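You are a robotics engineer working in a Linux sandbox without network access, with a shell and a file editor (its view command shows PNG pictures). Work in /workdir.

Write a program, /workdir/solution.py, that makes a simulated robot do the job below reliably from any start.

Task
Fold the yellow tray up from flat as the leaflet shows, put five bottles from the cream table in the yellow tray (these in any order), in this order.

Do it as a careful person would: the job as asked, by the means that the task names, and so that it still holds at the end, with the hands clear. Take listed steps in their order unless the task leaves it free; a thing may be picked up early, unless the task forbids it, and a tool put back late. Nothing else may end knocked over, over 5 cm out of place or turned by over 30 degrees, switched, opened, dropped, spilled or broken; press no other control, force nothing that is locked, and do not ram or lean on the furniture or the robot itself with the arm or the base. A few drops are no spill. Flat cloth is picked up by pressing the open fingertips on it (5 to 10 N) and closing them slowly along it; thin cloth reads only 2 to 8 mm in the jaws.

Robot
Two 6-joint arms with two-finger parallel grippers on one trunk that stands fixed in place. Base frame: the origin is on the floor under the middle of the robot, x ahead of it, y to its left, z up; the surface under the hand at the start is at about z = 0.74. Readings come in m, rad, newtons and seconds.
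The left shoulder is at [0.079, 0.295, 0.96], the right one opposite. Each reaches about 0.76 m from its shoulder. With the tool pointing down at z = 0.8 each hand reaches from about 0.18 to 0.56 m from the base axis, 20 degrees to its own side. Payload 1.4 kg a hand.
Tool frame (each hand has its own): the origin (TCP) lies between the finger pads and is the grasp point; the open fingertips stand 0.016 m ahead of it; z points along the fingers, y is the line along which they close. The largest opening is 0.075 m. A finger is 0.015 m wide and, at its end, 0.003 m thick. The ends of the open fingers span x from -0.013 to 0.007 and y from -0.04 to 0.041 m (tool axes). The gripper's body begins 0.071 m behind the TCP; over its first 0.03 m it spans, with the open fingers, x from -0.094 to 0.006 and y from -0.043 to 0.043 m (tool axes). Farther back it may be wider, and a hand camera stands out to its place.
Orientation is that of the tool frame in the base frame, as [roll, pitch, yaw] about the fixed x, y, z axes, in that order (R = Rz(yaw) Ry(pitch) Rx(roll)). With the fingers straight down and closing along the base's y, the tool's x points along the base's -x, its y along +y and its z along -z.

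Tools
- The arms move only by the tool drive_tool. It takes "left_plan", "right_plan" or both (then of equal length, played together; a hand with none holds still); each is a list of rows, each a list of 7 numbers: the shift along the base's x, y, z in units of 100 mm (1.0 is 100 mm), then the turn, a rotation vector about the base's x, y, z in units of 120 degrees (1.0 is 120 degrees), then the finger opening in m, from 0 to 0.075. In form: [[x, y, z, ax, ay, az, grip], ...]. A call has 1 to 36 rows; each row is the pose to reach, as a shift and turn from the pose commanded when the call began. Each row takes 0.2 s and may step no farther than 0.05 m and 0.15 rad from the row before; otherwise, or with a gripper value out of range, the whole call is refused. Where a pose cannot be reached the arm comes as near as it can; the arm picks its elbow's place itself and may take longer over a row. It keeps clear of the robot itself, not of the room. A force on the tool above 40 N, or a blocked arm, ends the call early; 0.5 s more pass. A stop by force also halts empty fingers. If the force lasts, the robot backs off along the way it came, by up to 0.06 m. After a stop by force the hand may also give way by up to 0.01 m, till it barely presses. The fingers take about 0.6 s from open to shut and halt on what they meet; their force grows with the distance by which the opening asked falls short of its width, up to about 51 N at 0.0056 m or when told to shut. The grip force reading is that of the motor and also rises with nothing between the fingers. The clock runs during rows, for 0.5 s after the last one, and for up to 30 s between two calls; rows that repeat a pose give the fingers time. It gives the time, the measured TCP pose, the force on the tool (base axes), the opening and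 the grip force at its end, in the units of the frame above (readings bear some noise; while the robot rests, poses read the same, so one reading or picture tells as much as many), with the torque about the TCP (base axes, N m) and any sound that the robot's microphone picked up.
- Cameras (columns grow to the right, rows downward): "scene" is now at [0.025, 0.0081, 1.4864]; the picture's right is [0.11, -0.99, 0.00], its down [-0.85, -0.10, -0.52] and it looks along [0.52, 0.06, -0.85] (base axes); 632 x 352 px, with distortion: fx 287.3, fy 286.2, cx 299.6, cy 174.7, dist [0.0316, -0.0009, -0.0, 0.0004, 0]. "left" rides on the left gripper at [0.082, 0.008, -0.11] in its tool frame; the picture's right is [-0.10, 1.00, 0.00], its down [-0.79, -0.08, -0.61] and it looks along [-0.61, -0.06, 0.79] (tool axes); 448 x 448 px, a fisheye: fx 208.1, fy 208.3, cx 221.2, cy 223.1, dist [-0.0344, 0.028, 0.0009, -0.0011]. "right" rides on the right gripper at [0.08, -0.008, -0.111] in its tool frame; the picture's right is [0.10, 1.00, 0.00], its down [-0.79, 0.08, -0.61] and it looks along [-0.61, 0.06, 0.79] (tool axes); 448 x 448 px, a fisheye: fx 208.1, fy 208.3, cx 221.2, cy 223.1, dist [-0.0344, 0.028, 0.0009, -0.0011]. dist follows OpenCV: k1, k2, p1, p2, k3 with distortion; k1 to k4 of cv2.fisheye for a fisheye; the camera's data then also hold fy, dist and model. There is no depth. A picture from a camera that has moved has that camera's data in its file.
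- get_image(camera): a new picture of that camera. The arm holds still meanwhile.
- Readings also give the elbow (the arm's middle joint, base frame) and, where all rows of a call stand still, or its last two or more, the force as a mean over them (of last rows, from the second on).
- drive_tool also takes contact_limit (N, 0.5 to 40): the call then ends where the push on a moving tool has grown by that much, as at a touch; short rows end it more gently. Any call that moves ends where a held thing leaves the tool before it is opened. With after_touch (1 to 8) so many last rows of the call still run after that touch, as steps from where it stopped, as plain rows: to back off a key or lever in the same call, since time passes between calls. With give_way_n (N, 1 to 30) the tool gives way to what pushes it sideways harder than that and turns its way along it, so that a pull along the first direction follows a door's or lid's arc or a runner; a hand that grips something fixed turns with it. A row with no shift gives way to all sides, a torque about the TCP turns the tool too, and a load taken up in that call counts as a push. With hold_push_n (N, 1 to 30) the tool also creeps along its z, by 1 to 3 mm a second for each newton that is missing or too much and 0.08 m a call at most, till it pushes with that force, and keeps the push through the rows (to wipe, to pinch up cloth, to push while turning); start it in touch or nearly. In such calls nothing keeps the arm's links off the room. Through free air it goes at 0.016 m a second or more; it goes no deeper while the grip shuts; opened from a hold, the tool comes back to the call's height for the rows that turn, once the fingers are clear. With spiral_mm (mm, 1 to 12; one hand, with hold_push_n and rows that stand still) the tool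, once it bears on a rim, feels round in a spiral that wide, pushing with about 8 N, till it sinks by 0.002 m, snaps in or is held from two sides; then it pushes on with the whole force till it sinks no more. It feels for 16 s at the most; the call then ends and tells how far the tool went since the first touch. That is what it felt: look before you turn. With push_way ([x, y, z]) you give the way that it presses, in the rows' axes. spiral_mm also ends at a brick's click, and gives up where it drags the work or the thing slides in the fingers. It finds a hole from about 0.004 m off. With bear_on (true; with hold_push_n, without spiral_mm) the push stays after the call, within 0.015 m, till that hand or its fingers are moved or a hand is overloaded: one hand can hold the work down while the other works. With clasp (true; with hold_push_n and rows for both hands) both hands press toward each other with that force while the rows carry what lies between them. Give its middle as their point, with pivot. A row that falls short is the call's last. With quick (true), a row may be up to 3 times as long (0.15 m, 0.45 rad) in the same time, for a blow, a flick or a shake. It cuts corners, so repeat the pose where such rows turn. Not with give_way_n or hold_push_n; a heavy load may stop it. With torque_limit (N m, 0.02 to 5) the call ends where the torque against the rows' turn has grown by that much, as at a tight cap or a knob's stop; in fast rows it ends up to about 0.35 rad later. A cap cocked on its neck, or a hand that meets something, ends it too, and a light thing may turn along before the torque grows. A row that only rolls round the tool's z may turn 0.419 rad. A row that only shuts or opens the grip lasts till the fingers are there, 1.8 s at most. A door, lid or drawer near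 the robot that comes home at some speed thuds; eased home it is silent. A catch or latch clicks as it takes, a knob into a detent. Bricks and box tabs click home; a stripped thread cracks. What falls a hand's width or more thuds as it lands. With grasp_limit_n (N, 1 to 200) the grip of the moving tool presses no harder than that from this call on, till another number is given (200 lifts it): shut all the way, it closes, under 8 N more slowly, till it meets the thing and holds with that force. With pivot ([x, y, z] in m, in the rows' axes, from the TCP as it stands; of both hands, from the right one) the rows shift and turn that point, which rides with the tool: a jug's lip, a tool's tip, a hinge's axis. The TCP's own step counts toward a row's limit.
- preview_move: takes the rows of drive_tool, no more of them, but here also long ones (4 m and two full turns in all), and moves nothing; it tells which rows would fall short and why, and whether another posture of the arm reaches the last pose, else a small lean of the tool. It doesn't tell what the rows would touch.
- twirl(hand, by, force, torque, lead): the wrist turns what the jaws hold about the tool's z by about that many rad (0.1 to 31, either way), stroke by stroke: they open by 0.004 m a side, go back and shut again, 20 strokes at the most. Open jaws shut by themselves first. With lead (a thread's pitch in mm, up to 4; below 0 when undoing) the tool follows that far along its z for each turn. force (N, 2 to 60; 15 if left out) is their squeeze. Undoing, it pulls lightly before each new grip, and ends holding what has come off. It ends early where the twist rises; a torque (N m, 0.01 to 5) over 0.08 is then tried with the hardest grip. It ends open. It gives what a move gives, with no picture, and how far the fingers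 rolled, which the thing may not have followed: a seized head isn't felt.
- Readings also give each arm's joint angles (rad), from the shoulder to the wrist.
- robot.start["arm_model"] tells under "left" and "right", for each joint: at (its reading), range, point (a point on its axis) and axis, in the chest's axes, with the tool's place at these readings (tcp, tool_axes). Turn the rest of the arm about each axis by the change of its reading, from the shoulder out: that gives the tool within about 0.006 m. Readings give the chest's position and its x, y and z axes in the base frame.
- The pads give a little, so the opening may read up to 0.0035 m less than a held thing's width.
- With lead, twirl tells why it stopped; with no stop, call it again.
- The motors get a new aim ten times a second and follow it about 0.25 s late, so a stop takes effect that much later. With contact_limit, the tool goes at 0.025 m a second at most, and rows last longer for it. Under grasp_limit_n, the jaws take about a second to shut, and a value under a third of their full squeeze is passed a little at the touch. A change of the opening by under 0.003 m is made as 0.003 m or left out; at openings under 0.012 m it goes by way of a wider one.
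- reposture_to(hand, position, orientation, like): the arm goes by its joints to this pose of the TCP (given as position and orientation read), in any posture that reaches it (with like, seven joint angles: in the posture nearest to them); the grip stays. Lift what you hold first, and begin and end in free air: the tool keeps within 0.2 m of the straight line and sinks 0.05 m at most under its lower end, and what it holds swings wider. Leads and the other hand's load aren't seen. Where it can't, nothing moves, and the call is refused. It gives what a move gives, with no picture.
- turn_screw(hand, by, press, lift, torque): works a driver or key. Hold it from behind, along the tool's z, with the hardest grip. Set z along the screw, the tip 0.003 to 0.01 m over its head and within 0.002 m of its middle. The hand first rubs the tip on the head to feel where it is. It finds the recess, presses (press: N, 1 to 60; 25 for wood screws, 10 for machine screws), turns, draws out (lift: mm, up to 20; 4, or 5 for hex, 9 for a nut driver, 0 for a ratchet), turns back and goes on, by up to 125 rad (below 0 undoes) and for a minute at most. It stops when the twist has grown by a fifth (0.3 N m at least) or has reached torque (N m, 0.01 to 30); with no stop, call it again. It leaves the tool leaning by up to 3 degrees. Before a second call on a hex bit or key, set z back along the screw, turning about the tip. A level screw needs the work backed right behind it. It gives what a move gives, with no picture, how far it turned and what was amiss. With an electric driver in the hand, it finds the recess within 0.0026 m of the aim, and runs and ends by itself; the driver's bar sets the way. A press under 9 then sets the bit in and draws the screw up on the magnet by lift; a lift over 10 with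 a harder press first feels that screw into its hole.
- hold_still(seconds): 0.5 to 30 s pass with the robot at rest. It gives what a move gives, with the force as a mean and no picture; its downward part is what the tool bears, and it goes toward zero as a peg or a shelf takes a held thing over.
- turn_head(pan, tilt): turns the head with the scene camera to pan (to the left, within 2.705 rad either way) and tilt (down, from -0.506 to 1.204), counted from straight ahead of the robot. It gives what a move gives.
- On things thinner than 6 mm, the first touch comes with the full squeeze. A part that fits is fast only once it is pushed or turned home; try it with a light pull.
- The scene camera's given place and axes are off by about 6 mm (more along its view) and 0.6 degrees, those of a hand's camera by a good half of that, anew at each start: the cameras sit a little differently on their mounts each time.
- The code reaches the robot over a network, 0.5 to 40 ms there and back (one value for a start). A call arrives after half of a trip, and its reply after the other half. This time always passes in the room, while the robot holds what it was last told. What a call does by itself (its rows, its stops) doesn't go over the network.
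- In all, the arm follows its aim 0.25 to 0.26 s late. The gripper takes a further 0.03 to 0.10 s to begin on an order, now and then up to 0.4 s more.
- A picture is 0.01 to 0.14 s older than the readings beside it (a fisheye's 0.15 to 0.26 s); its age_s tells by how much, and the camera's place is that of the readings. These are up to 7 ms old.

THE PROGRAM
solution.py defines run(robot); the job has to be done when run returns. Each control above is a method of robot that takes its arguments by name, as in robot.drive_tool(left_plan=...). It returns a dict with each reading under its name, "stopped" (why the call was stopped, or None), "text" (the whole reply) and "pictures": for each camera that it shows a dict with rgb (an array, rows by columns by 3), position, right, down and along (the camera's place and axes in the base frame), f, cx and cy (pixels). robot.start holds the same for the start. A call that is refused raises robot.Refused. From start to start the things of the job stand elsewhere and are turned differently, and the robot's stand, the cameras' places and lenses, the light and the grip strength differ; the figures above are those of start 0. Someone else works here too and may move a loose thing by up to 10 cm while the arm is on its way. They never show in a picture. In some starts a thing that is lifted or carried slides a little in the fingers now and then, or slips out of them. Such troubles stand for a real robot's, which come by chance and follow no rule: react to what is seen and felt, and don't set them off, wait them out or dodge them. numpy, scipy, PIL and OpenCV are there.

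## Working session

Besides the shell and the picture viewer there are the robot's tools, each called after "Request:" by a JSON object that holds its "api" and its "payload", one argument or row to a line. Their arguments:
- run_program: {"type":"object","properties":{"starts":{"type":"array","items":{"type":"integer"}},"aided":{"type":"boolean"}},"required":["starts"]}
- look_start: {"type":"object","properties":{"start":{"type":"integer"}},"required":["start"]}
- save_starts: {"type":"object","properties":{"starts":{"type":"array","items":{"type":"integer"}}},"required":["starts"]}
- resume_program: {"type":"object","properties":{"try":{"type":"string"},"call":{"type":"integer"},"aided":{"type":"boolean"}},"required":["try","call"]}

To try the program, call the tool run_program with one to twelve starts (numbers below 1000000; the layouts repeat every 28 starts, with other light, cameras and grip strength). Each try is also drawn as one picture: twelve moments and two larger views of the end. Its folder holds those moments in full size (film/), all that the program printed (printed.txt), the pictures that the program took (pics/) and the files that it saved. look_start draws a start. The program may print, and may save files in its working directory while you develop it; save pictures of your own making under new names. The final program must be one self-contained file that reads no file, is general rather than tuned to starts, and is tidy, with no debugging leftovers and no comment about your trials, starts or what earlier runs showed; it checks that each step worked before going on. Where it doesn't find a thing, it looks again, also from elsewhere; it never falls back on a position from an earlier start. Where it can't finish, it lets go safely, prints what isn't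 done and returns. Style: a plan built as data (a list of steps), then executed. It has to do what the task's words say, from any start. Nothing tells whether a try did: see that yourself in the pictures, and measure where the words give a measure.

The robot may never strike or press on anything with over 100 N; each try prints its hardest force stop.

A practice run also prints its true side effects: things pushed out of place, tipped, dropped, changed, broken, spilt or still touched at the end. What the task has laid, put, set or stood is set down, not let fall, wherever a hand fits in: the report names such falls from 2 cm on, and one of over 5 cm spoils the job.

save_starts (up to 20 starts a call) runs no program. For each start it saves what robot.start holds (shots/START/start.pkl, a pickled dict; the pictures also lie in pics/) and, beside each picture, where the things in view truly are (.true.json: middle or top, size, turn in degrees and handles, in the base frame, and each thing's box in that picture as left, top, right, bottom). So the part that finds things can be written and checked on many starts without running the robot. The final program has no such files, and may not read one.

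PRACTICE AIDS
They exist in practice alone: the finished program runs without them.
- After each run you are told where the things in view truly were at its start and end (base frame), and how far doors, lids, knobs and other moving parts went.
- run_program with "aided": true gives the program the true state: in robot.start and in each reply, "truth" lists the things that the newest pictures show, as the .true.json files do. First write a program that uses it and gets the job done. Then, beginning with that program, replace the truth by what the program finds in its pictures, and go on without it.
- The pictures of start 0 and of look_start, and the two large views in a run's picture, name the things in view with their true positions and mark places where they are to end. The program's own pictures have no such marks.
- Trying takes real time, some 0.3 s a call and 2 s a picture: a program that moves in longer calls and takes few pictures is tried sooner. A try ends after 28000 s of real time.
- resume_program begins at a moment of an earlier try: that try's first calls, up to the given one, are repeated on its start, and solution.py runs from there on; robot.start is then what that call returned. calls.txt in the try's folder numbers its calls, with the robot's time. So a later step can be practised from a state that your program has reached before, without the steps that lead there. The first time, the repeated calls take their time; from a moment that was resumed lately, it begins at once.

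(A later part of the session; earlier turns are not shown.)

```bash
cd /workdir && cat dev/x0.py dev/x1.py dev/y0.py dev/y2.py
```

```text
class Job: pass
HOME={'left':[.3,.36,.92],'right':[.3,-.3,.92]}
def prologue(robot):
    j=Job(); j.rig=g=Rig(robot)
    for h in SIDES: g.move(h,[Way(HOME[h],DOWN,OPEN)])
    g.picture('scene'); j.tray=t=truetray()
    for h,sg in (('left',1),('right',-1)):
        views=[]
        for x,y,z,az,l in [(0,.05,.11,-60,15),(-.06,.09,.08,-10,25),(.05,.03,.09,-90,28),(-.04,.02,.06,-70,10),(0,.1,.11,-40,30),(.03,.04,.06,-80,20)]:
            g.move(h,[Way(t.at([x,sg*y,z]),t.T@aimed(az*sg,l))]); v=g.picture(h); p,R,_,n=track(v,t,radii=(24,16,10,6,4,3)); views.append((v,p,R)); print(n,end=' ')
        a=g.arms[h]; calibrate(a,t,views); print(h,mm(a.offset),mm(a.play),mm(a.mount_shift),mm(t.centre-truetray().centre))
        g.move(h,[Way(t.at([0,sg*.08,.14]),t.T@aimed(-60*sg,20)),Way(HOME[h],DOWN)])
    return j
def look(j,h,tool,name=None,free=()):
    """true place of the tool point in the tray frame; the tray is moved so that the arm agrees"""
    a=j.rig.arms[h]; t=j.tray; v=j.rig.picture(h); t.angles=truth()
    if name: keep(j,v,name)
    p,R,an,n=track(v,t,free); pl,ax=a.mounted(v); tip=p+R@ax.T@(tool-pl)
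    t.T=turn(rotvec(v.R@R.T)*UP); t.centre=a.point(tool)-t.T@tip; j.n=n
    return tip
def gap(j): return round(float(apart(*[a.spheres() for a in j.rig.arms.values()]))*1000)
def say(j,h,tag,tool=TIP):
    a=j.rig.arms[h]; print(tag,mm(j.tray.local(a.point(tool))),np.round(a.felt(tool)@j.tray.T,1),'gap',gap(j),tang())
def padpt(R,d,g): return A([.0073 if R[2,0]<0 else -.006,-np.sign(R[:,1]@d)*g/2,.016])
CORNERS=A([[x,y,.016] for x in(.0073,-.006) for y in(.0014,-.0014)])
def corner(R,d): return CORNERS[np.argmax(CORNERS@(R.T@d))]
def hold(j,h,x,y,R,F=15):
    t=j.tray; R=t.T@R; pt=corner(R,-UP); w=Way(t.at([x,y,.003]),R,0,tool=pt)
    j.rig.move(h,[w.but(UP*.1),w.but(UP*.015)]); j.rig.move(h,[w,w.but(force=-F*UP,rows=3)],step=.005); say(j,h,'hold',pt)
def unhold(j,h):
    w=j.rig.arms[h].aim(); j.rig.move(h,[w.but(force=NO_FORCE,rows=3),w.but(UP*.02,force=NO_FORCE,rows=2),w.but(UP*.12,force=NO_FORCE)])
def seat(j,h,E,d0,R,g,pt,Fd=1.):
    """land outside the edge point E and slide up to it"""
    t=j.tray; a=j.rig.arms[h]; p=E+d0*.005; w=Way(t.at(p),R,g,tool=pt)
    j.rig.move(h,[w.but(UP*.06),w.but(UP*.008)],step=.02)
    for i in range(6):
        tip=look(j,h,pt); print('  land',mm(tip),np.round(a.felt(pt)@t.T,1),j.n,gap(j))
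        if tip[2]<.0005: break
        e=d0*((p-tip)@d0)
        e[2]=-min(tip[2]+.001,.005) if tip[2]<.004 or abs(e@d0)<.003 else .004-tip[2]
        j.rig.move(h,[a.aim(pt).but(t.T@e,rows=2)],step=.004)
    w=a.aim(pt).but(-t.T@d0*((tip-E)@d0)); n=1.5
    for i in range(6):
        j.rig.move(h,[w.but(force=-t.T@d0*n-UP*Fd,rows=4)])
        tip=look(j,h,pt); print('  push',n,mm(tip),np.round(a.felt(pt)@t.T,1))
        if (tip-E)@d0<.0018 and n>2: break
        n+=1.2
def arc(j,h,d0,L,pt,N,groups,k=.15):
    t=j.tray; a=j.rig.arms[h]; d0=t.T@d0; H=a.point(pt)-d0*L; R=a.aim().R
    for grp in groups:
        j.rig.move(h,[Way(H+swing(d0,th)*L,R,None,-swing(d0,th)*N+swing(d0,th+90)*k*math.radians(min(th,.45*th+5.5))/L,pt) for th in grp],step=.006); th=grp[-1]; x=a.point(pt)-H; r=np.hypot(x@d0,x[2])
        print('  ',th,'r %.1f th %.1f'%(r*1000,math.degrees(math.atan2(x[2],x@d0))),np.round(a.felt(pt)@t.T,1),tang())
        if r<L-.012: break
def bend(th): return math.radians(min(th,.45*th+5.5))
def flick(j,h,E,d0,L,R,N=2.5,top=45,k=.07):
    t=j.tray; a=j.rig.arms[h]; pt=padpt(R,-t.T@d0,OPEN)
    seat(j,h,E,d0,R,OPEN,pt); d=t.T@d0; H=a.point(pt)-d*L
    ws=[Way(H+swing(d,th)*L,R,None,-swing(d,th)*N+swing(d,th+90)*k*bend(th)/L,pt) for th in np.arange(0,top+1,top/6)]
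    j.rig.move(h,ws,step=.02); say(j,h,'flick',pt); w=ws[-1].but(force=NO_FORCE)
    j.rig.move(h,[w.but(UP*.005+d*.005,rows=2),w.but(UP*.01+d*.035)]); say(j,h,'  after',pt)
def sweep(j,h,groups,tag='',step=.006):
    a=j.rig.arms[h]; t=j.tray
    for name,ws in groups:
        j.rig.move(h,ws,step=step); w=ws[-1]; print(' ',tag,name,'lag',mm((a.point(w.tool)-w.p)@t.T),np.round(a.felt(w.tool)@t.T,1),np.round(w.force@t.T,1),gap(j),tang())
def align(a,b):
    c=np.cross(a,b); return turn(unit(c+1e-12)*math.atan2(np.linalg.norm(c),a@b))
def wall_by_ear(j,h,s,e,tout,lean=22,top=80,k=.4):
    t=j.tray; a=j.rig.arms[h]; d=e*Y
    R=t.T@about(X,-e*8)@aimed(0,tout)
    j.rig.move(h,[Way(t.at([s*.088,e*.17,.1]),R,OPEN)])
    flick(j,h,A([s*.088,e*.176,0]),d,EAR,R)
    R=t.T@about(X,-e*lean)@aimed(0,tout); g=.05; pt=padpt(R,-t.T@d,g); th0=truth()['ear',s,e]; H=A([s*.092,e*EAR_ROOT,.0015]); psi=90-lean
    m0=min(.012,EAR*math.sin(math.radians(th0))-.001)
    def wp(th): return Way(t.at(H+swing(d,th)*EAR-swing(d,psi)*np.interp(th,[th0,psi],[m0,.022])+swing(d,psi-90)*.0015),R,g,tool=pt)
    w=wp(th0); j.rig.move(h,[w.but(t.T@d*.012+UP*.015)]); print('  tip',mm(look(j,h,pt,f'scoop{s}')),j.n); w=wp(th0)
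    sweep(j,h,[('pre',[w.but(t.T@d*.008)]),('up',[wp(th) for th in np.linspace(th0,psi,6)])])
    w=wp(psi); tool=pt*[1,0,1]; w=Way(w.p-t.T@swing(d,psi-90)*.0015,R,.0005,tool=tool,rows=5); j.rig.move(h,[w,w.but(rows=3)]); say(j,h,'pinch',tool); print('   w',a.width,j.rig.reply[h+'_gripper_force'])
    p0=t.local(a.point(tool)); HW=A([s*HALF_WIDTH,p0[1],.0015]); n0=swing(d,psi+90)
    def sp(th):
        Q=about(-s*Y,th); r=Q@(p0-HW); M=k*bend(th)+.05
        return Way(t.at(HW+r),t.T@align(n0,Q@n0)@t.T.T@R,None,t.T@np.cross(-s*Y,r)*M/(r@r),tool)
    sweep(j,h,[(th,[sp(th-10),sp(th)]) for th in range(20,top+1,20)],'swing'); look(j,h,tool,f'swing{s}')
    back=[sp(th).but(force=sp(th).force*f) for th,f in((top-15,.7),(top-30,.35),(top-42,0))]
    sweep(j,h,[('back',back)]); w=back[-1].but(grip=.04,rows=3); j.rig.move(h,[w,w.but(-w.R[:,2]*.06)]); say(j,h,'released'); look(j,h,tool,f'rel{s}')
def overfold(j,h,s,y,tout,top=160,k=.4,m=.010):
    t=j.tray; a=j.rig.arms[h]; R=t.T@aimed(0,tout); d=s*X; H=A([s*HALF_WIDTH,y,.0015]); th0=truth()['wall',s]
    pt=A([.0073 if s>0 else -.006,0,.016]); psi=90+tout if s>0 else 133-tout
    def wp(th,load=1):
        p=H+swing(d,th)*WALL-m*swing(d,max(psi,th))-swing(d,th+90)*.0015; r=WALL-m*(th>psi)
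        M=k*min(math.radians(th-th0),bend(th))*load
        return Way(t.at(p),R,0,t.T@swing(d,th+90)*M/r,pt)
    w=wp(th0); j.rig.move(h,[a.aim().but(UP*.02,grip=0),w.but(t.T@d*.015+UP*.06),w.but(t.T@d*.015+UP*.01)]); print('  tip',mm(look(j,h,pt,f'over{s}')),j.n); w=wp(th0)
    sweep(j,h,[('pre',[w.but(t.T@d*.006),w])]+[(th,[wp(th-10),wp(th)]) for th in range(60,top+1,20)],'over'); look(j,h,pt,f'flat{s}')
    sweep(j,h,[('back',[wp(top-x,max(0,1-x/75)) for x in range(15,91,15)]+[wp(top-90,0).but(t.T@d*.01+UP*.04)])]); look(j,h,pt,f'up{s}')
def push(j,h,groups,tag='',step=.006,load=NO_FORCE,cap=12):
    a=j.rig.arms[h]; t=j.tray
    for name,ws in groups:
        j.rig.move(h,[w.but(force=w.force+load) for w in ws],step=step); w=ws[-1]; f=a.felt(w.tool); load=f-w.force
        print(' ',tag,name,'lag',mm((a.point(w.tool)-w.p)@t.T),np.round(f@t.T,1),gap(j),tang())
        if np.linalg.norm(load)>cap: raise Trouble('blocked')
    return load
def preload(j,h,f):
    w=j.rig.arms[h].aim(corner(j.rig.arms[h].aim().R,-UP)); j.rig.move(h,[w.but(force=j.tray.T@A(f,float),rows=3)]); say(j,h,'preload',w.tool); print('   reading',j.rig.reply[h+'_contact_force'])
def overfold(j,h,s,y,R,top=155,wait=10):
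    t=j.tray; a=j.rig.arms[h]; d=s*X; H=A([s*HALF_WIDTH,y,.0015]); th0=truth()['wall',s]
    pt=corner(R,-d)*[1,0,1]; e=R@(A([0,0,-1.]) if pt[0]>0 else A([-.682,0,-.731])); psi=math.degrees(math.atan2(e[2],e@d)); R=t.T@R; print('psi',psi)
    def wp(th):
        edge=H+swing(d,th)*WALL-swing(d,th+90)*.0015
        m=np.interp(th,[80,max(psi,100)+5,135],[(edge[2]-.008)/math.sin(math.radians(psi)),.016,.012])
        return Way(t.at(edge-m*swing(d,max(psi,th))),R,0,tool=pt)
    w=wp(th0); j.rig.move(h,[a.aim().but(UP*.02,grip=0),w.but(t.T@d*.015+UP*.07),w.but(t.T@d*.012+UP*.003)]); print('  tip',mm(look(j,h,pt,f'over{s}')),j.n); w=wp(th0)
    l=push(j,h,[('pre',[w.but(t.T@d*.004),w])]+[(th,[wp(th)]) for th in (45,55,62,70,75,80,90,100,110,120,130,140,150,top,top)],'over',cap=20); j.rig.note(j.rig.robot.hold_still(seconds=wait)); look(j,h,pt,f'flat{s}')
    push(j,h,[(top-x,[wp(top-x)]) for x in range(15,91,15)]+[('off',[wp(70).but(t.T@d*.01+UP*.04)])],load=l*.7,cap=20); look(j,h,pt,f'up{s}')
def margin(j,h,ways,states,other=None,ignore=()):
    a=j.rig.arms[h]; t=j.tray
    R=A([w.R for w in ways]); p=A([w.p-w.R@w.tool for w in ways]); q,room=a.chain.ik(p,R); S=a.chain.spheres(q,A([w.grip for w in ways]))
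    m=dict(reach=room.min()/10,table=(S[...,2]-.74-RADII-BERTH)[:,BACK>.02].min(),body=(box_distance(S,A([-1,-1,0]),A([.13,1,.92]))-RADII-.045)[:,:HAND+1].min())
    pg=np.min([panel_gaps(S,t,st) for st in states],0); pg[:,BACK<.02,0]=1
    for n in ignore: pg[:,:FINGERS,NAMES.index(n)]=1
    m['tray']=pg.min()
    if other is not None: m['arm']=apart(S[:,None],other[None]).min()-.02
    return m,S
def st(j,**k):
    an=truth()
    for n,v in k.items(): an[{'wp':('wall',1),'wm':('wall',-1)}[n]]=v
    return an
def best(f,cands,tag):
    res=sorted([(min(min(m.values()),.012)-c[0],i,m) for i,c in enumerate(cands) for m in [f(*c[1:])]],reverse=True); _,i,m=res[0]
    print(tag,cands[i][1:],{k:round(v*1000) for k,v in m.items()}); return cands[i][1:]
def pose(tout,lean,roll): return about(X,lean)@aimed(0,tout,roll)
def autohold(j,h,states,other,F):
    t=j.tray; sg=j.rig.arms[h].sign
    def f(v,u,tout,lean,roll):
        R=t.T@pose(tout,lean,roll); w=Way(t.at([v,u,.003]),R,0,tool=corner(R,-UP)); return margin(j,h,[w,w.but(UP*.03),w.but(UP*.08)],states,other)[0]
    c=best(f,[((abs(v)*.03+abs(u)*.02+abs(lean)*3e-5+abs(tout)*3e-5),v,u,tout,lean,roll) for v in(-.03,0,.03) for u in sg*A([-.02,.01,.04,.07]) for tout in(0,15,30) for lean in -sg*A([0,15,25,35]) for roll in(0,)],'holder')
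    hold(j,h,c[0],c[1],pose(*c[2:]),F)
def seat(j,h,E,d0,R,g,pt,Fd=1.):
    t=j.tray; a=j.rig.arms[h]; p=E+d0*.006; w=Way(t.at(p),R,g,tool=pt)
    j.rig.move(h,[w.but(UP*.08),w.but(UP*.008)],step=.02); last=None
    for i in range(6):
        tip=look(j,h,pt); z=a.point(pt)[2]; print('  land',mm(tip),np.round(a.felt(pt)@t.T,1),j.n,gap(j))
        if tip[2]<.0003 or (last is not None and tip[2]<.002 and last-z<.0007): break
        e=(p-tip)*[1,1,0]; last=z
        e[2]=-min(tip[2]+.001,.005) if tip[2]<.004 or abs(e@d0)<.003 else .004-tip[2]
        j.rig.move(h,[a.aim(pt).but(t.T@e,rows=2)],step=.004)
    return Way(a.point(pt)-t.T@d0*((tip-E)@d0),R,g,tool=pt)
def flick(j,h,E,d0,L,R,N=3,top=45):
    t=j.tray; a=j.rig.arms[h]; pt=padpt(R,-t.T@d0,OPEN)
    w=seat(j,h,E,d0,R,OPEN,pt); d=t.T@d0; H=w.p-d*L
    ws=[w.but(force=-d*N-UP,rows=4),w.but(force=-d*N,rows=3)]+[Way(H+swing(d,th)*L,R,None,-swing(d,th)*N,pt) for th in [.4,.8,1.2,1.6,2.2,3,5,9]+list(np.linspace(15,top,5))]
    j.rig.move(h,ws,step=.02); say(j,h,'flick',pt); w=ws[-1].but(force=NO_FORCE)
    j.rig.move(h,[w.but(UP*.005+d*.005,rows=2),w.but(UP*.01+d*.035)]); say(j,h,'  after',pt)
def ear(j,h,s,e,tout,lean=18,top=167):
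    t=j.tray; a=j.rig.arms[h]; d=e*Y
    R=t.T@about(X,-e*8)@aimed(0,tout)
    flick(j,h,A([s*.088-.006,e*.176,0]),d,EAR,R)
    R=t.T@about(X,-e*lean)@aimed(0,tout); th0=truth()['ear',s,e]; H=A([s*.090,e*EAR_ROOT,.0015]); psi=90-lean
    def wp(th):
        g=np.interp(th,[40,100],[OPEN,.04]); pt=padpt(R,-t.T@d,g); pt[0]=0; edge=H+swing(d,th)*EAR-swing(d,th+90)*.0015
        m=min(.02,(edge[2]-.009)/math.sin(math.radians(psi))) if th<psi else .02
        return Way(t.at(edge-swing(d,max(psi,th))*m),R,g,tool=pt)
    w=wp(th0); j.rig.move(h,[w.but(t.T@d*.012+UP*.01)]); look(j,h,w.tool); w=wp(th0)
    sweep(j,h,[('up',[w.but(t.T@d*.008)]+[wp(th) for th in np.linspace(th0,130,10)])],step=.012)
    push(j,h,[(th,[wp(th)]) for th in (145,157,top,top)],'ear')
    j.rig.move(h,[wp(th) for th in range(150,60,-15)]+[wp(70).but(t.T@d*.012+UP*.06)],step=.015); look(j,h,TIP,f'ear{s}{e}'); say(j,h,'done')
def away(j,h): j.rig.move(h,[j.rig.arms[h].aim().but(UP*.03),Way(HOME[h],DOWN)])
def pivot(j,h,s,e,t0,t1,lean=0,grip=14,wait=20):
    t=j.tray; a=j.rig.arms[h]; H=A([s*HALF_WIDTH,e*EAR_ROOT,.0015]); d=s*X; tool=A([0,0,.016]); r=math.hypot(.018,.05); ph=math.degrees(math.atan2(.05,.018))
    def wp(th,g=0,F=0): return Way(t.at(H+swing(d,th+ph)*r),t.T@pose(t0+(t1-t0)*th/95,lean,0),g,t.T@swing(d,th+ph+90)*F,tool)
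    th0=truth()['wall',s]; w=wp(th0,.035); j.rig.move(h,[a.aim().but(UP*.03),w.but(UP*.07),w.but(UP*.025)]); print(mm(look(j,h,tool,f'p{s}')),j.n)
    j.rig.move(h,[wp(th0,.035)],step=.008); tip=look(j,h,tool); print(mm(tip),mm(t.local(wp(th0).p)))
    j.rig.move(h,[wp(th0).but(rows=2),wp(th0).but(rows=5)],grasp_limit_n=grip); print('w',a.width,j.rig.reply[h+'_gripper_force'])
    F=0
    for th in (8,16,25,35,45,55,65,75,85,92,96,96,-1,85,72,60,54):
        if th<0: j.rig.note(j.rig.robot.hold_still(seconds=wait)); print(mm(look(j,h,tool,f'p90{s}')),j.n); F*=.7; continue
        w=wp(th,0,F); j.rig.move(h,[w.but(rows=2)],step=.005); f=a.felt(tool)@t.T; F=f@swing(d,th+ph+90); x=t.local(a.point(tool))-H
        print(' ',th,'th %.1f r %.1f'%(math.degrees(math.atan2(x[2],x@d))-ph,1000*(np.hypot(x[0],x[2])-r)),np.round(f,1),'F %.1f'%F,gap(j),tang())
        if abs(F)>16: raise Trouble('F')
    w=Way(a.point(tool),a.pose()[1],.03,tool=tool,rows=3); j.rig.move(h,[w.but(grip=0),w,w.but(UP*.05)],grasp_limit_n=200); look(j,h,tool,f'pup{s}'); say(j,h,'done')
def edge_angle(p,s):
    x,z=s*p[0]-HALF_WIDTH,p[2]-.0015; al=np.linspace(0,.08,81); a=np.interp(al,[0,.04,.066,.08],[.0465,.044,.0307,.0235])
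    along=np.interp(math.hypot(x,z),np.hypot(al,a)[8:],al[8:]); return math.degrees(math.atan2(z,x)-math.atan2(along,np.interp(along,al,a))),along
def edgept(s,e,th,along):
    a=np.interp(along,[0,.04,.066],[.0465,.044,.0307]); return A([s*HALF_WIDTH,e*(EAR_ROOT),.0015])+swing(s*X,th)*a+swing(s*X,th+90)*along
def press(j,h,s,e,R,wait=20,along=.036):
    t=j.tray; a=j.rig.arms[h]; pt=A([.0007,0,.016]); d=s*X
    def wp(th,F=0): return Way(t.at(edgept(s,e,th,along)),t.T@R,0,-t.T@swing(d,th)*F,pt)
    th=truth()['wall',s]; w=wp(th); j.rig.move(h,[a.aim().but(UP*.03,grip=0),w.but(t.T@d*.018+UP*.08),w.but(t.T@d*.015)]); print(mm(look(j,h,pt,f'w0{s}')),j.n)
    j.rig.move(h,[wp(th).but(t.T@d*.005)]); F=0
    for i in range(30):
        w=wp(min(th+10,97),F+.5); j.rig.move(h,[w.but(rows=2)],step=.005); f=a.felt(pt)@t.T; p=t.local(a.point(pt)); th,al=edge_angle(p,s); F=max(0,-f@swing(d,th))
        print('  th %.1f al %.1f u %.1f F %.1f'%(th,al*1000,p[1]*1000,F),np.round(f,1),gap(j),tang())
        if th>92 or F>18: break
    j.rig.note(j.rig.robot.hold_still(seconds=wait)); print(mm(look(j,h,pt,f'w90{s}')),j.n)
    j.rig.move(h,[wp(90,F*.6),wp(75,F*.3),wp(60),wp(50),wp(50).but(UP*.04)]); look(j,h,pt,f'wup{s}'); say(j,h,'done')
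import copy
def state(t,pin=None,**k):
    n=copy.copy(t); n.angles=dict(t.angles)
    for a,v in k.items(): n.angles[{'wp':('wall',1),'wm':('wall',-1)}[a]]=v
    if pin:
        R,o=[f[NAMES.index(('wall',pin))] for f in frames(n.angles)]; n.T=t.T@R.T; n.centre=t.centre-n.T@o
< truncated lines 202-230 >
...05)])
                        if m['reach']<0: continue
                        m['tray']=min(clear(S[0],st,[('wall',s)]) for st in sts); Hs.append((abs(lean)*3e-5+abs(tout)*3e-5,(h,s*.083,u,tout,lean,roll),m,S))
            for tout in s*A([-10,-5,0,8,15]):
                for lean in(-30,-20,-10,0,10,20,30):
                    for roll in(-90,90):
                        R=t.T@pose(tout,lean,roll); pt=padpt(R,t.T@X*s,OPEN); m,S=bulk(j,h,[Way(st.at([-s*.1173,u,0]),R,OPEN,tool=pt) for st in sts])
                        if m['reach']<0: continue
                        m['tray']=min(clear(x,st,[('wall',-s),'floor']) for x,st in zip(S,sts)); Ws.append((abs(lean)*5e-5+abs(s*tout-8)*2e-4,(h,u,tout,lean,roll),m,S))
    return pair(Hs,Ws,f'pin{s}')
def pinlift(j,s,top,N=4.5,wait=8):
    t=j.tray; (hh,v,u,*o),(h,uw,*ow)=plan_pin(j,s,top); a=j.rig.arms[h]
    hold(j,hh,v,u,pose(*o),20); preload(j,hh,[-s*3.5,0,-20])
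    R=t.T@pose(*ow); d0=-s*X; L=.1863; pt=padpt(R,-t.T@d0,OPEN)
    w=seat(j,h,A([-s*.1173,uw,0]),d0,R,OPEN,pt); d=t.T@d0; H=w.p-d*L
    def wp(th,n=N,m=1): return Way(H+swing(d,th)*L,R,None,-swing(d,th)*n+swing(d,th+90)*m*min(th/10,1)*2.,pt)
    sweep(j,h,[('in',[w.but(force=-d*N-UP,rows=5),w.but(force=-d*N,rows=3)]),('3',[wp(th) for th in(.15,.3,.5,.8,1.2,2,3)])]+[(th,[wp(th).but(rows=2)]) for th in(8,10,12,15,20,25,30,40,50,top)],step=.012)
    j.rig.note(j.rig.robot.hold_still(seconds=wait)); keep(j,j.rig.picture('scene'),f'top{s}'); say(j,h,'top',pt)
    sweep(j,h,[(th,[wp(th+5,n,0),wp(th,n,0)]) for th,n in((45,3),(35,2),(25,1),(20,0))],step=.012)
    w=a.aim(pt); j.rig.move(h,[w.but(d*.03)]); keep(j,j.rig.picture('scene'),f'let{s}'); say(j,h,'let',pt)
    unhold(j,hh); keep(j,j.rig.picture('scene'),f'free{s}'); say(j,hh,'free')
def travel(j,h,w,lift=.25):
    a=j.rig.arms[h]; q,room=a.chain.ik(w.p-w.R@w.tool,w.R); n=max(2,int(abs(q-a.goal).max()/.08)); f=np.arange(1,n+1)/n
    path=a.goal+(q-a.goal)*f[:,None]; bump=np.sin(np.pi*f)*min(lift,abs(q-a.goal).max()*.3)
    z=lambda d:a.chain.fk(path[n//2]+d*np.eye(6)[1])[0][2]
    path[:,1]+=bump*np.sign(z(.01)-z(0))
    j.rig.drive(h,path,a.grip+(w.grip-a.grip)*f,np.zeros((n,6)),np.zeros((n,3)))
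def hold(j,h,x,y,R,F=15):
    t=j.tray; R=t.T@R; pt=corner(R,-UP); w=Way(t.at([x,y,.003]),R,0,tool=pt)
    travel(j,h,w.but(UP*.05)); j.rig.move(h,[w.but(UP*.015)]); j.rig.move(h,[w,w.but(force=-F*UP,rows=3)],step=.005); say(j,h,'hold',pt)
def unhold(j,h):
    w=j.rig.arms[h].aim(); j.rig.move(h,[w.but(force=NO_FORCE,rows=3),w.but(UP*.02,force=NO_FORCE,rows=2),w.but(UP*.06,force=NO_FORCE)])
def away(j,h): travel(j,h,Way(HOME[h],DOWN,j.rig.arms[h].grip))
def seat(j,h,E,d0,R,g,pt,Fd=1.):
    t=j.tray; a=j.rig.arms[h]; p=E+d0*.006; w=Way(t.at(p),R,g,tool=pt)
    travel(j,h,w.but(UP*.05)); j.rig.move(h,[w.but(UP*.008)],step=.02); last=None
    for i in range(6):
        tip=look(j,h,pt); z=a.point(pt)[2]; print('  land',mm(tip),np.round(a.felt(pt)@t.T,1),j.n,gap(j))
        if tip[2]<.0003 or (last is not None and tip[2]<.002 and last-z<.0007): break
        e=(p-tip)*[1,1,0]; last=z
        e[2]=-min(tip[2]+.001,.005) if tip[2]<.004 or abs(e@d0)<.003 else .004-tip[2]
        j.rig.move(h,[a.aim(pt).but(t.T@e,rows=2)],step=.004)
    return Way(a.point(pt)-t.T@d0*((tip-E)@d0),R,g,tool=pt)
def wallway(t,s,u,al,gam,roll,d0=.018,n=0,g=0,F=0):
    Q=about(-s*Y,al-90); return Way(t.at(A([s*HALF_WIDTH,u,.0015])+Q@A([s*n,0,d0])),t.T@Q@pose(0,gam,roll),g,-UP*F)
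def plan_wall(j,s,e,top,hands=SIDES,us=(.112,)):
    t=j.tray; t.angles=truth(); th0=t.angles['wall',s]; res=[]
    for h in hands:
        for al in range(40,91,5):
            for gam in range(-30,31,10):
                for roll in(90,-90):
                  for u in us:
                    ws=[wallway(t,s,e*u,al,gam,roll,.05,.02,.06),wallway(t,s,e*u,al,gam,roll,.02,.02,.06)]+[wallway(t,s,e*u,a,gam,roll) for a in np.linspace(al,top,5)]
                    m,S=bulk(j,h,ws); res.append((min(min(m.values()),.008)-abs(al-th0-15)*1e-4-abs(gam)*4e-5,(h,e*u,al,gam,roll),m))
    sc,c,m=max(res,key=lambda r:r[0]); print('wall',c,{k:round(v*1000) for k,v in m.items()}); return c
def wallpinch(j,h,s,u,al,gam,roll,d0=.018):
    t=j.tray; a=j.rig.arms[h]; rel=math.radians(al-truth()['wall',s]); n0,n1=d0*math.tan(rel)-.010,WALL*math.sin(rel)+.012
    W=lambda d,n,g:wallway(t,s,u,al,gam,roll,d,n,g); g=n1-n0; n=(n0+n1)/2
    travel(j,h,W(.08,n,g)); j.rig.move(h,[W(.055,n,g)]); print(' tip',mm(look(j,h,TIP,f'wa{s}')),j.n)
    sweep(j,h,[('down',[W(d0+.003,n,g)]),('close',[W(d0,n*f,g*f).but(rows=2) for f in(.7,.4)]),('close',[W(d0,n*f,g*f).but(rows=2) for f in(.2,0,0)])],step=.012)
    print(' width',a.width,'tip',mm(look(j,h,TIP,f'wp{s}')),j.n)
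def wallswing(j,h,s,u,gam,roll,angles,F=4,d0=.018):
    t=j.tray; a=j.rig.arms[h]
    for al in angles:
        if al<0: j.rig.note(j.rig.robot.hold_still(seconds=-al)); keep(j,j.rig.picture('scene'),f'wtop{s}'); continue
        w=wallway(t,s,u,al,gam,roll,d0,F=F); j.rig.move(h,[w],turn_step=.08); R=t.T.T@a.pose()[1]; nrm=R[:,1]*np.sign(R[:,1]@swing(s*X,al+90))
        print(al,'hand %.1f'%(math.degrees(math.atan2(nrm[2],nrm[0]*s))%360-90),'lag',mm((a.point()-w.p)@t.T),np.round(a.felt()@t.T,1),'w',a.width,tang(),DEV['truth']['']['tilt'],DEV['truth']['']['centre'])
def release(j,h,g=.03,back=.06):
    a=j.rig.arms[h]; w=a.aim().but(force=NO_FORCE,rows=2); j.rig.move(h,[w,w.but(grip=g,rows=3),w.but(-w.R[:,2]*back,grip=g)]); truelook(j,h,"rel"); say(j,h,"released")
def truelook(j,h=None,name=None):
    v=j.rig.picture(h or 'scene'); n=truetray(); j.tray.centre,j.tray.T=n.centre,n.T; j.tray.angles=truth()
    if name: keep(j,v,name)
def wallpinch(j,h,s,u,gam,roll,F=12,al=89):
    t=j.tray; a=j.rig.arms[h]; R=t.T@about(-s*Y,al-90)@pose(0,gam,roll); k=-np.sign(R[:,1]@t.T@X*s)
    def W(g,z,F=0,v=.064): return Way(t.at([s*v,u,.003+z]),R,g,-UP*F,A([.0073 if R[2,0]<0 else -.006,k*g/2,.016]))
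    travel(j,h,W(.068,.07)); j.rig.move(h,[W(.068,.035)]); truelook(j,h,f'wa{s}')
    sweep(j,h,[('down',[W(.068,.005),W(.068,0),W(.068,0,F).but(rows=3)])]+[(g,[W(g,0,F,.066).but(rows=2)]) for g in(.05,.04,.03,.02,.01,0,0)],step=.012)
    truelook(j,h,f'wp{s}'); print(' width',a.width,mm(t.local(a.point())))
def earswing(j,h,s,e,tout,top,lean=22,wait=20,holder=None):
    t=j.tray; a=j.rig.arms[h]; d=e*Y; t0=np.clip(tout,0,15)
    flick(j,h,A([s*.086,e*.176,0]),d,EAR,t.T@pose(t0,-e*8,0)); truelook(j,h)
    th0=t.angles['ear',s,e]; H=A([s*.092,e*EAR_ROOT,.0015]); psi=90-lean; g=.05; m0=min(.012,EAR*math.sin(math.radians(th0))-.007)
    def wp(th):
        f=(th-th0)/(psi-th0); R=t.T@pose(t0+(tout-t0)*f,-e*lean,0); pt=padpt(R,-t.T@d,g); pt[0]=0
        return Way(t.at(H+swing(d,th)*EAR-swing(d,psi)*(m0+(.030-m0)*f)+swing(d,psi-90)*.0015),R,g,tool=pt)
    w=wp(th0); sweep(j,h,[('pre',[w.but(t.T@d*.012+UP*.015),w.but(t.T@d*.008)]),('up',[wp(th) for th in np.linspace(th0,psi,6)])])
    w=wp(psi); w=Way(w.p-t.T@swing(d,psi-90)*.0015,w.R,.0005,rows=5); j.rig.move(h,[w,w.but(rows=3)]); say(j,h,'pinch')
    if holder: unhold(j,holder); away(j,holder)
    truelook(j,h,'earpinch'); p0=t.local(a.point()); R=a.pose()[1]; HW=A([s*HALF_WIDTH,p0[1],.0015])
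    def sp(th,F=3): Q=about(-s*Y,th); return Way(t.at(HW+Q@(p0-HW)),t.T@Q@t.T.T@R,0,-UP*F)
    sweep(j,h,[(th,[sp(th-10),sp(th)]) for th in list(range(20,top-5,20))+[top]],'swing',.02); j.rig.note(j.rig.robot.hold_still(seconds=wait)); truelook(j,h,'eartop'); print(tang(),DEV['truth']['']['tilt'])
    rest=.62*(top-10); j.rig.move(h,[sp(th) for th in np.linspace(top,rest,4)]); release(j,h,.04); truelook(j)
def fingerpt(R,d,g,x=0):
    """tip of the finger that lies toward d"""
    return A([x,np.sign(R[:,1]@d)*g/2,.016])
def earfold(j,h,s,e,lean,roll,gf=.012,z=.030,r=.044):
    t=j.tray; a=j.rig.arms[h]; R=t.T@pose(0,-e*lean,roll); Rl=t.T.T@R; th=t.angles['wall',s]; ph0=t.angles['ear',s,e]
    H=A([s*(HALF_WIDTH+.035/math.tan(math.radians(th))),e*EAR_ROOT,z])
    # the finger's outline at the height of the ear's top
    depth=(.047-z); k=np.sign(Rl[:,1]@(-s*X)); O=A([[x,k*y,.016-dz] for dz in(0,depth) for x in(.0073,-.006-.93*dz) for y in(0,.0014+.25*dz)]); O=(O-A([0,0,.016]))@Rl.T
    def wp(ph,g=OPEN,extra=0):
        d=swing(e*Y,ph,-s*X); n=swing(e*Y,ph+90,-s*X); p=H+d*r-n*((O@n).max()+.0015+extra)
        return Way(t.at(p),R,g,tool=fingerpt(Rl,-s*X,g))
    w=wp(ph0,OPEN,.012); travel(j,h,w.but(UP*.05)); j.rig.move(h,[w],step=.015)
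    sweep(j,h,[(b,[wp(ph) for ph in np.linspace(a0,b,5)]) for a0,b in((ph0,60),(70,100),(105,140))],step=.012)
    w=Way(t.at([s*(HALF_WIDTH+.0015-gf/2+.002),e*(EAR_ROOT-r+.004),z]),R,gf,rows=5); sweep(j,h,[('pinch',[w,w.but(rows=3)])]); truelook(j,h,f'earp{s}{e}')
    w2=wp(120); j.rig.move(h,[w2.but(rows=4),wp(100).but(UP*.01),wp(100).but(UP*.05)],step=.015); truelook(j,h,f'ear{s}{e}'); say(j,h,'done')
def travel(j,h,w,lift=.06):
    a=j.rig.arms[h]; q,room=a.chain.ik(w.p-w.R@w.tool,w.R); n=max(2,int(abs(q-a.goal).max()/.08)); f=np.arange(1,n+1)/n
    path=a.goal+(q-a.goal)*f[:,None]; p,R=a.chain.fk(path)[:2]
    z0=min(a.chain.fk(a.goal)[0][2],p[-1,2]); need=np.maximum(0,z0+np.sin(np.pi*f)*min(lift,abs(q-a.goal).max()*.1)-p[:,2])
    path=np.clip(a.chain.ik(p+need[:,None]*UP,R)[0],a.chain.range[:,0]+.05,a.chain.range[:,1]-.05); path[-1]=q
    j.rig.drive(h,path,a.grip+(w.grip-a.grip)*f,np.zeros((n,6)),np.zeros((n,3)))
def flapup(j,h,e,tout,N=6.5,v=0):
    t=j.tray; a=j.rig.arms[h]; d0=e*Y; L=.102; R=t.T@pose(tout,-e*8,0); pt=padpt(R,-t.T@d0,OPEN)
    w=seat(j,h,A([v,e*.215,0]),d0,R,OPEN,pt); d=t.T@d0; H=w.p-d*L
    def wp(th,n,r=L,lean=8,m=0): return Way(H+swing(d,th)*r,t.T@pose(tout,-e*lean,0),None,-swing(d,th)*n+swing(d,th+90)*m,pt)
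    sweep(j,h,[('in',[w.but(force=-d*N-UP,rows=5),w.but(force=-d*N,rows=3)]),('3',[wp(th,N) for th in(.3,.6,1,1.5,2,3)])]+[(th,[wp(th,N,m=min(th/10,1)*1.5).but(rows=2)]) for th in(6,10,15,20,25)],step=.012)
    sweep(j,h,[(th,[wp(th,n,r,l,2).but(rows=2)]) for th,n,r,l in((30,4,.098,12),(37,2,.092,16),(45,1,.087,20),(55,0,.083,20),(65,0,.08,20),(75,0,.08,20),(85,0,.08,20),(90,0,.08,20))],step=.012)
    keep(j,j.rig.picture('scene'),'up')
    sweep(j,h,[('back',[wp(th,0,.08,20,m) for th,m in((75,1.3),(60,.6),(45,0))]+[wp(40,0,.11,20),wp(50,0,.14,20)])],step=.015); truelook(j,h,'flap')
def roll(j,h,e,tout,r=.035):
    t=j.tray; a=j.rig.arms[h]; d=e*Y; H=A([0,e*.113,.0015]); C=A([0,e*.110,.051]); th0=t.angles['outer',e]
    def W(p,lean,g,F): 
        Rl=pose(tout,-e*lean,0); return Way(t.at(p),t.T@Rl,g,t.T@F,fingerpt(Rl,-d,g))
    def up(th,F=0):
        psi=np.interp(th,[45,90],[60,75])+14; edge=H+swing(d,th)*.102+swing(d,th-90)*.003
        return W(edge-swing(d,max(psi,th))*.016,104-psi,np.interp(th,[45,90],[.01,.055]),swing(d,th+90)*F)
    def over(ph,F=0): return W(C+swing(UP,ph,-d)*r+swing(d,ph)*.0052,np.interp(ph,[0,90],[15,0]),.06,-swing(d,ph)*F)
    assert th0>20; w=up(th0); travel(j,h,w.but(t.T@d*.02+UP*.03)); j.rig.move(h,[w.but(t.T@d*.012)])
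    l=push(j,h,[(th,[up(th).but(rows=2)]) for th in np.round(np.linspace(th0,90,6))]); keep(j,j.rig.picture('scene'),'r90')
    l=push(j,h,[(ph,[over(ph).but(rows=2)]) for ph in range(10,91,10)],load=l,cap=16); keep(j,j.rig.picture('scene'),'r180'); truelook(j,h,'h180'); save('over',j)
    l=push(j,h,[(ph,[over(ph).but(rows=2)]) for ph in range(100,141,10)],load=l,cap=16); keep(j,j.rig.picture('scene'),'r230'); truelook(j,h,'h230')
def sync(j,h):
    a=j.rig.arms[h]; p,R=a.chain.fk(a.order)[:2]; f0=a.felt(); r0=a.read
    print('fk err',mm(a.chain.fk(a.read)[0]-j.rig.reply[h+'_position']),j.rig.reply['time'])
    j.rig.note(j.rig.robot.reposture_to(hand=h,position=p.tolist(),orientation=Rotation.from_matrix(R).as_euler('xyz').tolist(),like=np.insert(a.order,2,0).tolist()))
    print('sync',np.round(f0,1),np.round(a.felt(),1),mm(a.read-r0),j.rig.reply['time'])
def flapup(j,h,e,tout,v=-.03,lift=.028,lean=30):
    t=j.tray; a=j.rig.arms[h]; o=OTHER[h]; b=j.rig.arms[o]; d=e*Y; H=A([v,e*.113,.0015]); L=.102; Rl=pose(tout,-e*lean,0); R=t.T@Rl; pt=padpt(R,-t.T@d,OPEN); psi=90-lean
    def wp(th,m,n=0,f=0): return Way(t.at(H+swing(d,th)*L+swing(d,th-90)*.0015-swing(d,max(psi,th))*m),R,OPEN,t.T@(-d*n+swing(d,th+90)*f),pt)
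    w=wp(10,.014); travel(j,h,w.but(t.T@d*.025+UP*.05)); j.rig.move(h,[w.but(t.T@d*.025)],step=.015); say(j,h,'ready',pt)
    held=b.aim(); j.rig.move(o,[held.but(force=NO_FORCE,rows=2),held.but(UP*lift,force=NO_FORCE,rows=4)]); keep(j,j.rig.picture('scene'),'lift'); say(j,o,'lifted')
    sweep(j,h,[('in',[w.but(rows=3),w.but(-t.T@d*.003,rows=2)]),('in2',[wp(10,.014,2.5).but(rows=3)]),('up',[wp(15,.014,2.5,1),wp(22,.014,2.5,1)])]); keep(j,j.rig.picture(h),'under')
    j.rig.move(o,[held.but(force=NO_FORCE,rows=4),held.but(rows=3)]); say(j,o,'down')
    sweep(j,h,[(th,[wp(th,m,n,2).but(rows=2)]) for th,m,n in((25,.015,2),(35,.018,1),(45,.02,.5),(55,.022,0),(65,.022,0),(75,.022,0),(85,.022,0),(90,.022,0))],step=.012)
    keep(j,j.rig.picture('scene'),'up')
    sweep(j,h,[('back',[wp(th,.022,0,m) for th,m in((75,1.3),(60,.6),(45,0))]+[wp(40,.01).but(t.T@d*.015),wp(50,-.02).but(t.T@d*.02)])],step=.015); truelook(j,h,'flap')
def shift_bottle(j,h,p,q,az=0,lean=15):
    a=j.rig.arms[h]; R=aimed(az,lean); O=np.zeros(3); w=Way([*p,.78],R,OPEN,tool=O)
    travel(j,h,w.but(UP*.09)); sync(j,h); j.rig.move(h,[w],step=.02); keep(j,j.rig.picture(h),'bottle'); j.rig.move(h,[w.but(grip=.02,rows=5)],grasp_limit_n=20); print('w',a.width)
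    v=Way([*q,.78],R,.02,tool=O); j.rig.move(h,[w.but(UP*.015,grip=.02),v.but(UP*.015),v,v.but(grip=OPEN,rows=4),v.but(UP*.09,grip=OPEN)],step=.015,grasp_limit_n=200)
def slide(j,o,dx,dy,dyaw=0):
    b=j.rig.arms[o]; t=j.tray; held=b.aim(); Q=about(UP,dyaw); w=held.but(p=t.centre+[dx,dy,0]+Q@(held.p-t.centre),R=Q@held.R)
    j.rig.move(o,[held.but(force=NO_FORCE,rows=2),held.but(UP*.004,force=NO_FORCE),w.but(UP*.004,force=NO_FORCE),w.but(force=NO_FORCE,rows=2),w.but(rows=3)],step=.015); truelook(j); say(j,o,'slid'); print(t.centre)
def latch(j,h,e,tout,r=.035):
    t=j.tray; a=j.rig.arms[h]; d=e*Y; C=A([0,e*.110,.051]); Rl=pose(tout,0,0)
    def over(ph,m):
        p=C+swing(UP,ph,-d)*r+swing(d,ph)*.0052; g=.1145+m-p@d
        return Way(t.at(p),t.T@Rl,g,tool=fingerpt(Rl,-d,g))
    l=push(j,h,[(ph,[over(ph,m).but(rows=2)]) for ph,m in((140,.012),(145,.004),(152,0),(160,0),(170,0),(180,0))],load=a.felt(over(140,0).tool),cap=16)
    w=Way(t.at([0,e*.110,.017]),t.T@Rl,.002,rows=4); sweep(j,h,[('squeeze',[w,w.but(rows=3)])]); print('w',a.width,j.rig.clicks); keep(j,j.rig.picture(h),'sq')
    j.rig.move(h,[w.but(grip=.04),w.but(UP*.07,grip=.04)]); truelook(j,h,'latched'); keep(j,j.rig.picture('scene'),'latched_s'); say(j,h,'done')
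def tab(e):
    an=truth(); o,tp,i=[an[k,e] for k in('outer','top','inner')]; c=np.radians(np.cumsum([o,tp,i])); L=A([48.5,6.5,50])
    return 'o %.1f t %.1f i %.1f tab u %.1f z %.1f'%(o,tp,i,113+L@np.cos(c),1.5+L@np.sin(c))
```

```bash
cd /workdir && grep -n "^def " dev/y0.py dev/y2.py dev/x*.py | cut -c1-110 | tail -70; ls runs | sort -V | tail -32 | tr '\n' ' '; nproc; free -g | head -2
```

```text
dev/y0.py:2:def state(t,pin=None,**k):
dev/y0.py:8:def bulk(j,h,ways):
dev/y0.py:13:def clear(S,st,touch=()):
dev/y0.py:17:def pair(holders,workers,tag):
dev/y0.py:28:def plan_pin(j,s,top):
dev/y0.py:45:def pinlift(j,s,top,N=4.5,wait=8):
dev/y0.py:56:def travel(j,h,w,lift=.25):
dev/y0.py:62:def hold(j,h,x,y,R,F=15):
dev/y0.py:65:def unhold(j,h):
dev/y0.py:67:def away(j,h): travel(j,h,Way(HOME[h],DOWN,j.rig.arms[h].grip))
dev/y0.py:68:def seat(j,h,E,d0,R,g,pt,Fd=1.):
dev/y0.py:78:def wallway(t,s,u,al,gam,roll,d0=.018,n=0,g=0,F=0):
dev/y0.py:80:def plan_wall(j,s,e,top,hands=SIDES,us=(.112,)):
dev/y0.py:90:def wallpinch(j,h,s,u,al,gam,roll,d0=.018):
dev/y0.py:96:def wallswing(j,h,s,u,gam,roll,angles,F=4,d0=.018):
dev/y0.py:102:def release(j,h,g=.03,back=.06):
dev/y0.py:104:def truelook(j,h=None,name=None):
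dev/y0.py:107:def wallpinch(j,h,s,u,gam,roll,F=12,al=89):
dev/y0.py:113:def earswing(j,h,s,e,tout,top,lean=22,wait=20,holder=None):
dev/y0.py:127:def fingerpt(R,d,g,x=0):
dev/y0.py:130:def earfold(j,h,s,e,lean,roll,gf=.012,z=.030,r=.044):
dev/y0.py:142:def travel(j,h,w,lift=.06):
dev/y2.py:1:def flapup(j,h,e,tout,N=6.5,v=0):
dev/y2.py:9:def roll(j,h,e,tout,r=.035):
dev/y2.py:21:def sync(j,h):
dev/y2.py:26:def flapup(j,h,e,tout,v=-.03,lift=.028,lean=30):
dev/y2.py:36:def shift_bottle(j,h,p,q,az=0,lean=15):
dev/y2.py:40:def slide(j,o,dx,dy,dyaw=0):
dev/y2.py:43:def latch(j,h,e,tout,r=.035):
dev/y2.py:51:def tab(e):
dev/x0.py:3:def prologue(robot):
dev/x0.py:14:def look(j,h,tool,name=None,free=()):
dev/x0.py:21:def gap(j): return round(float(apart(*[a.spheres() for a in j.rig.arms.values()]))*1000)
dev/x0.py:22:def say(j,h,tag,tool=TIP):
dev/x0.py:24:def padpt(R,d,g): return A([.0073 if R[2,0]<0 else -.006,-np.sign(R[:,1]@d)*g/2,.016])
dev/x0.py:26:def corner(R,d): return CORNERS[np.argmax(CORNERS@(R.T@d))]
dev/x0.py:27:def hold(j,h,x,y,R,F=15):
dev/x0.py:30:def unhold(j,h):
dev/x0.py:32:def seat(j,h,E,d0,R,g,pt,Fd=1.):
dev/x0.py:48:def arc(j,h,d0,L,pt,N,groups,k=.15):
dev/x0.py:54:def bend(th): return math.radians(min(th,.45*th+5.5))
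dev/x0.py:55:def flick(j,h,E,d0,L,R,N=2.5,top=45,k=.07):
dev/x0.py:61:def sweep(j,h,groups,tag='',step=.006):
dev/x0.py:65:def align(a,b):
dev/x0.py:67:def wall_by_ear(j,h,s,e,tout,lean=22,top=80,k=.4):
dev/x0.py:85:def overfold(j,h,s,y,tout,top=160,k=.4,m=.010):
dev/x0.py:95:def push(j,h,groups,tag='',step=.006,load=NO_FORCE,cap=12):
dev/x0.py:102:def preload(j,h,f):
dev/x0.py:104:def overfold(j,h,s,y,R,top=155,wait=10):
dev/x0.py:114:def margin(j,h,ways,states,other=None,ignore=()):
dev/x0.py:123:def st(j,**k):
dev/x0.py:127:def best(f,cands,tag):
dev/x0.py:130:def pose(tout,lean,roll): return about(X,lean)@aimed(0,tout,roll)
dev/x0.py:131:def autohold(j,h,states,other,F):
dev/x1.py:1:def seat(j,h,E,d0,R,g,pt,Fd=1.):
dev/x1.py:11:def flick(j,h,E,d0,L,R,N=3,top=45):
dev/x1.py:17:def ear(j,h,s,e,tout,lean=18,top=167):
dev/x1.py:30:def away(j,h): j.rig.move(h,[j.rig.arms[h].aim().but(UP*.03),Way(HOME[h],DOWN)])
dev/x1.py:31:def pivot(j,h,s,e,t0,t1,lean=0,grip=14,wait=20):
dev/x1.py:44:def edge_angle(p,s):
dev/x1.py:47:def edgept(s,e,th,along):
dev/x1.py:49:def press(j,h,s,e,R,wait=20,along=.036):
dev/x2.py:1:def run(robot):
dev/x3.py:1:def wedge(j,h,s,e,tout,lean=45,top=90,k=.1):
dev/x3.py:16:def run(robot):
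dev/x4.py:1:def grab_ear(j,h,s,e,tout,lean=22):
dev/x4.py:13:def rigid(j,h,s,tool,angles):
dev/x4.py:19:def run(robot):
dev/x5.py:1:def run(robot):
042_start19 043_start19 044_start19 045_start19 046_start19 047_start19 048_start19 049_start19 050_start19 051_start19 052_start19 053_start19 054_start19 055_start19 056_start19 057_start19 058_start19 059_start19 060_start19 061_start19 062_start19 063_start19 064_start19 065_start19 066_start19 067_start19 068_start12 068_start14 068_start16 068_start21 068_start25 068_start26 2
               total        used        free      shared  buff/cache   available
Mem:               3           0           3           0           0           3
```

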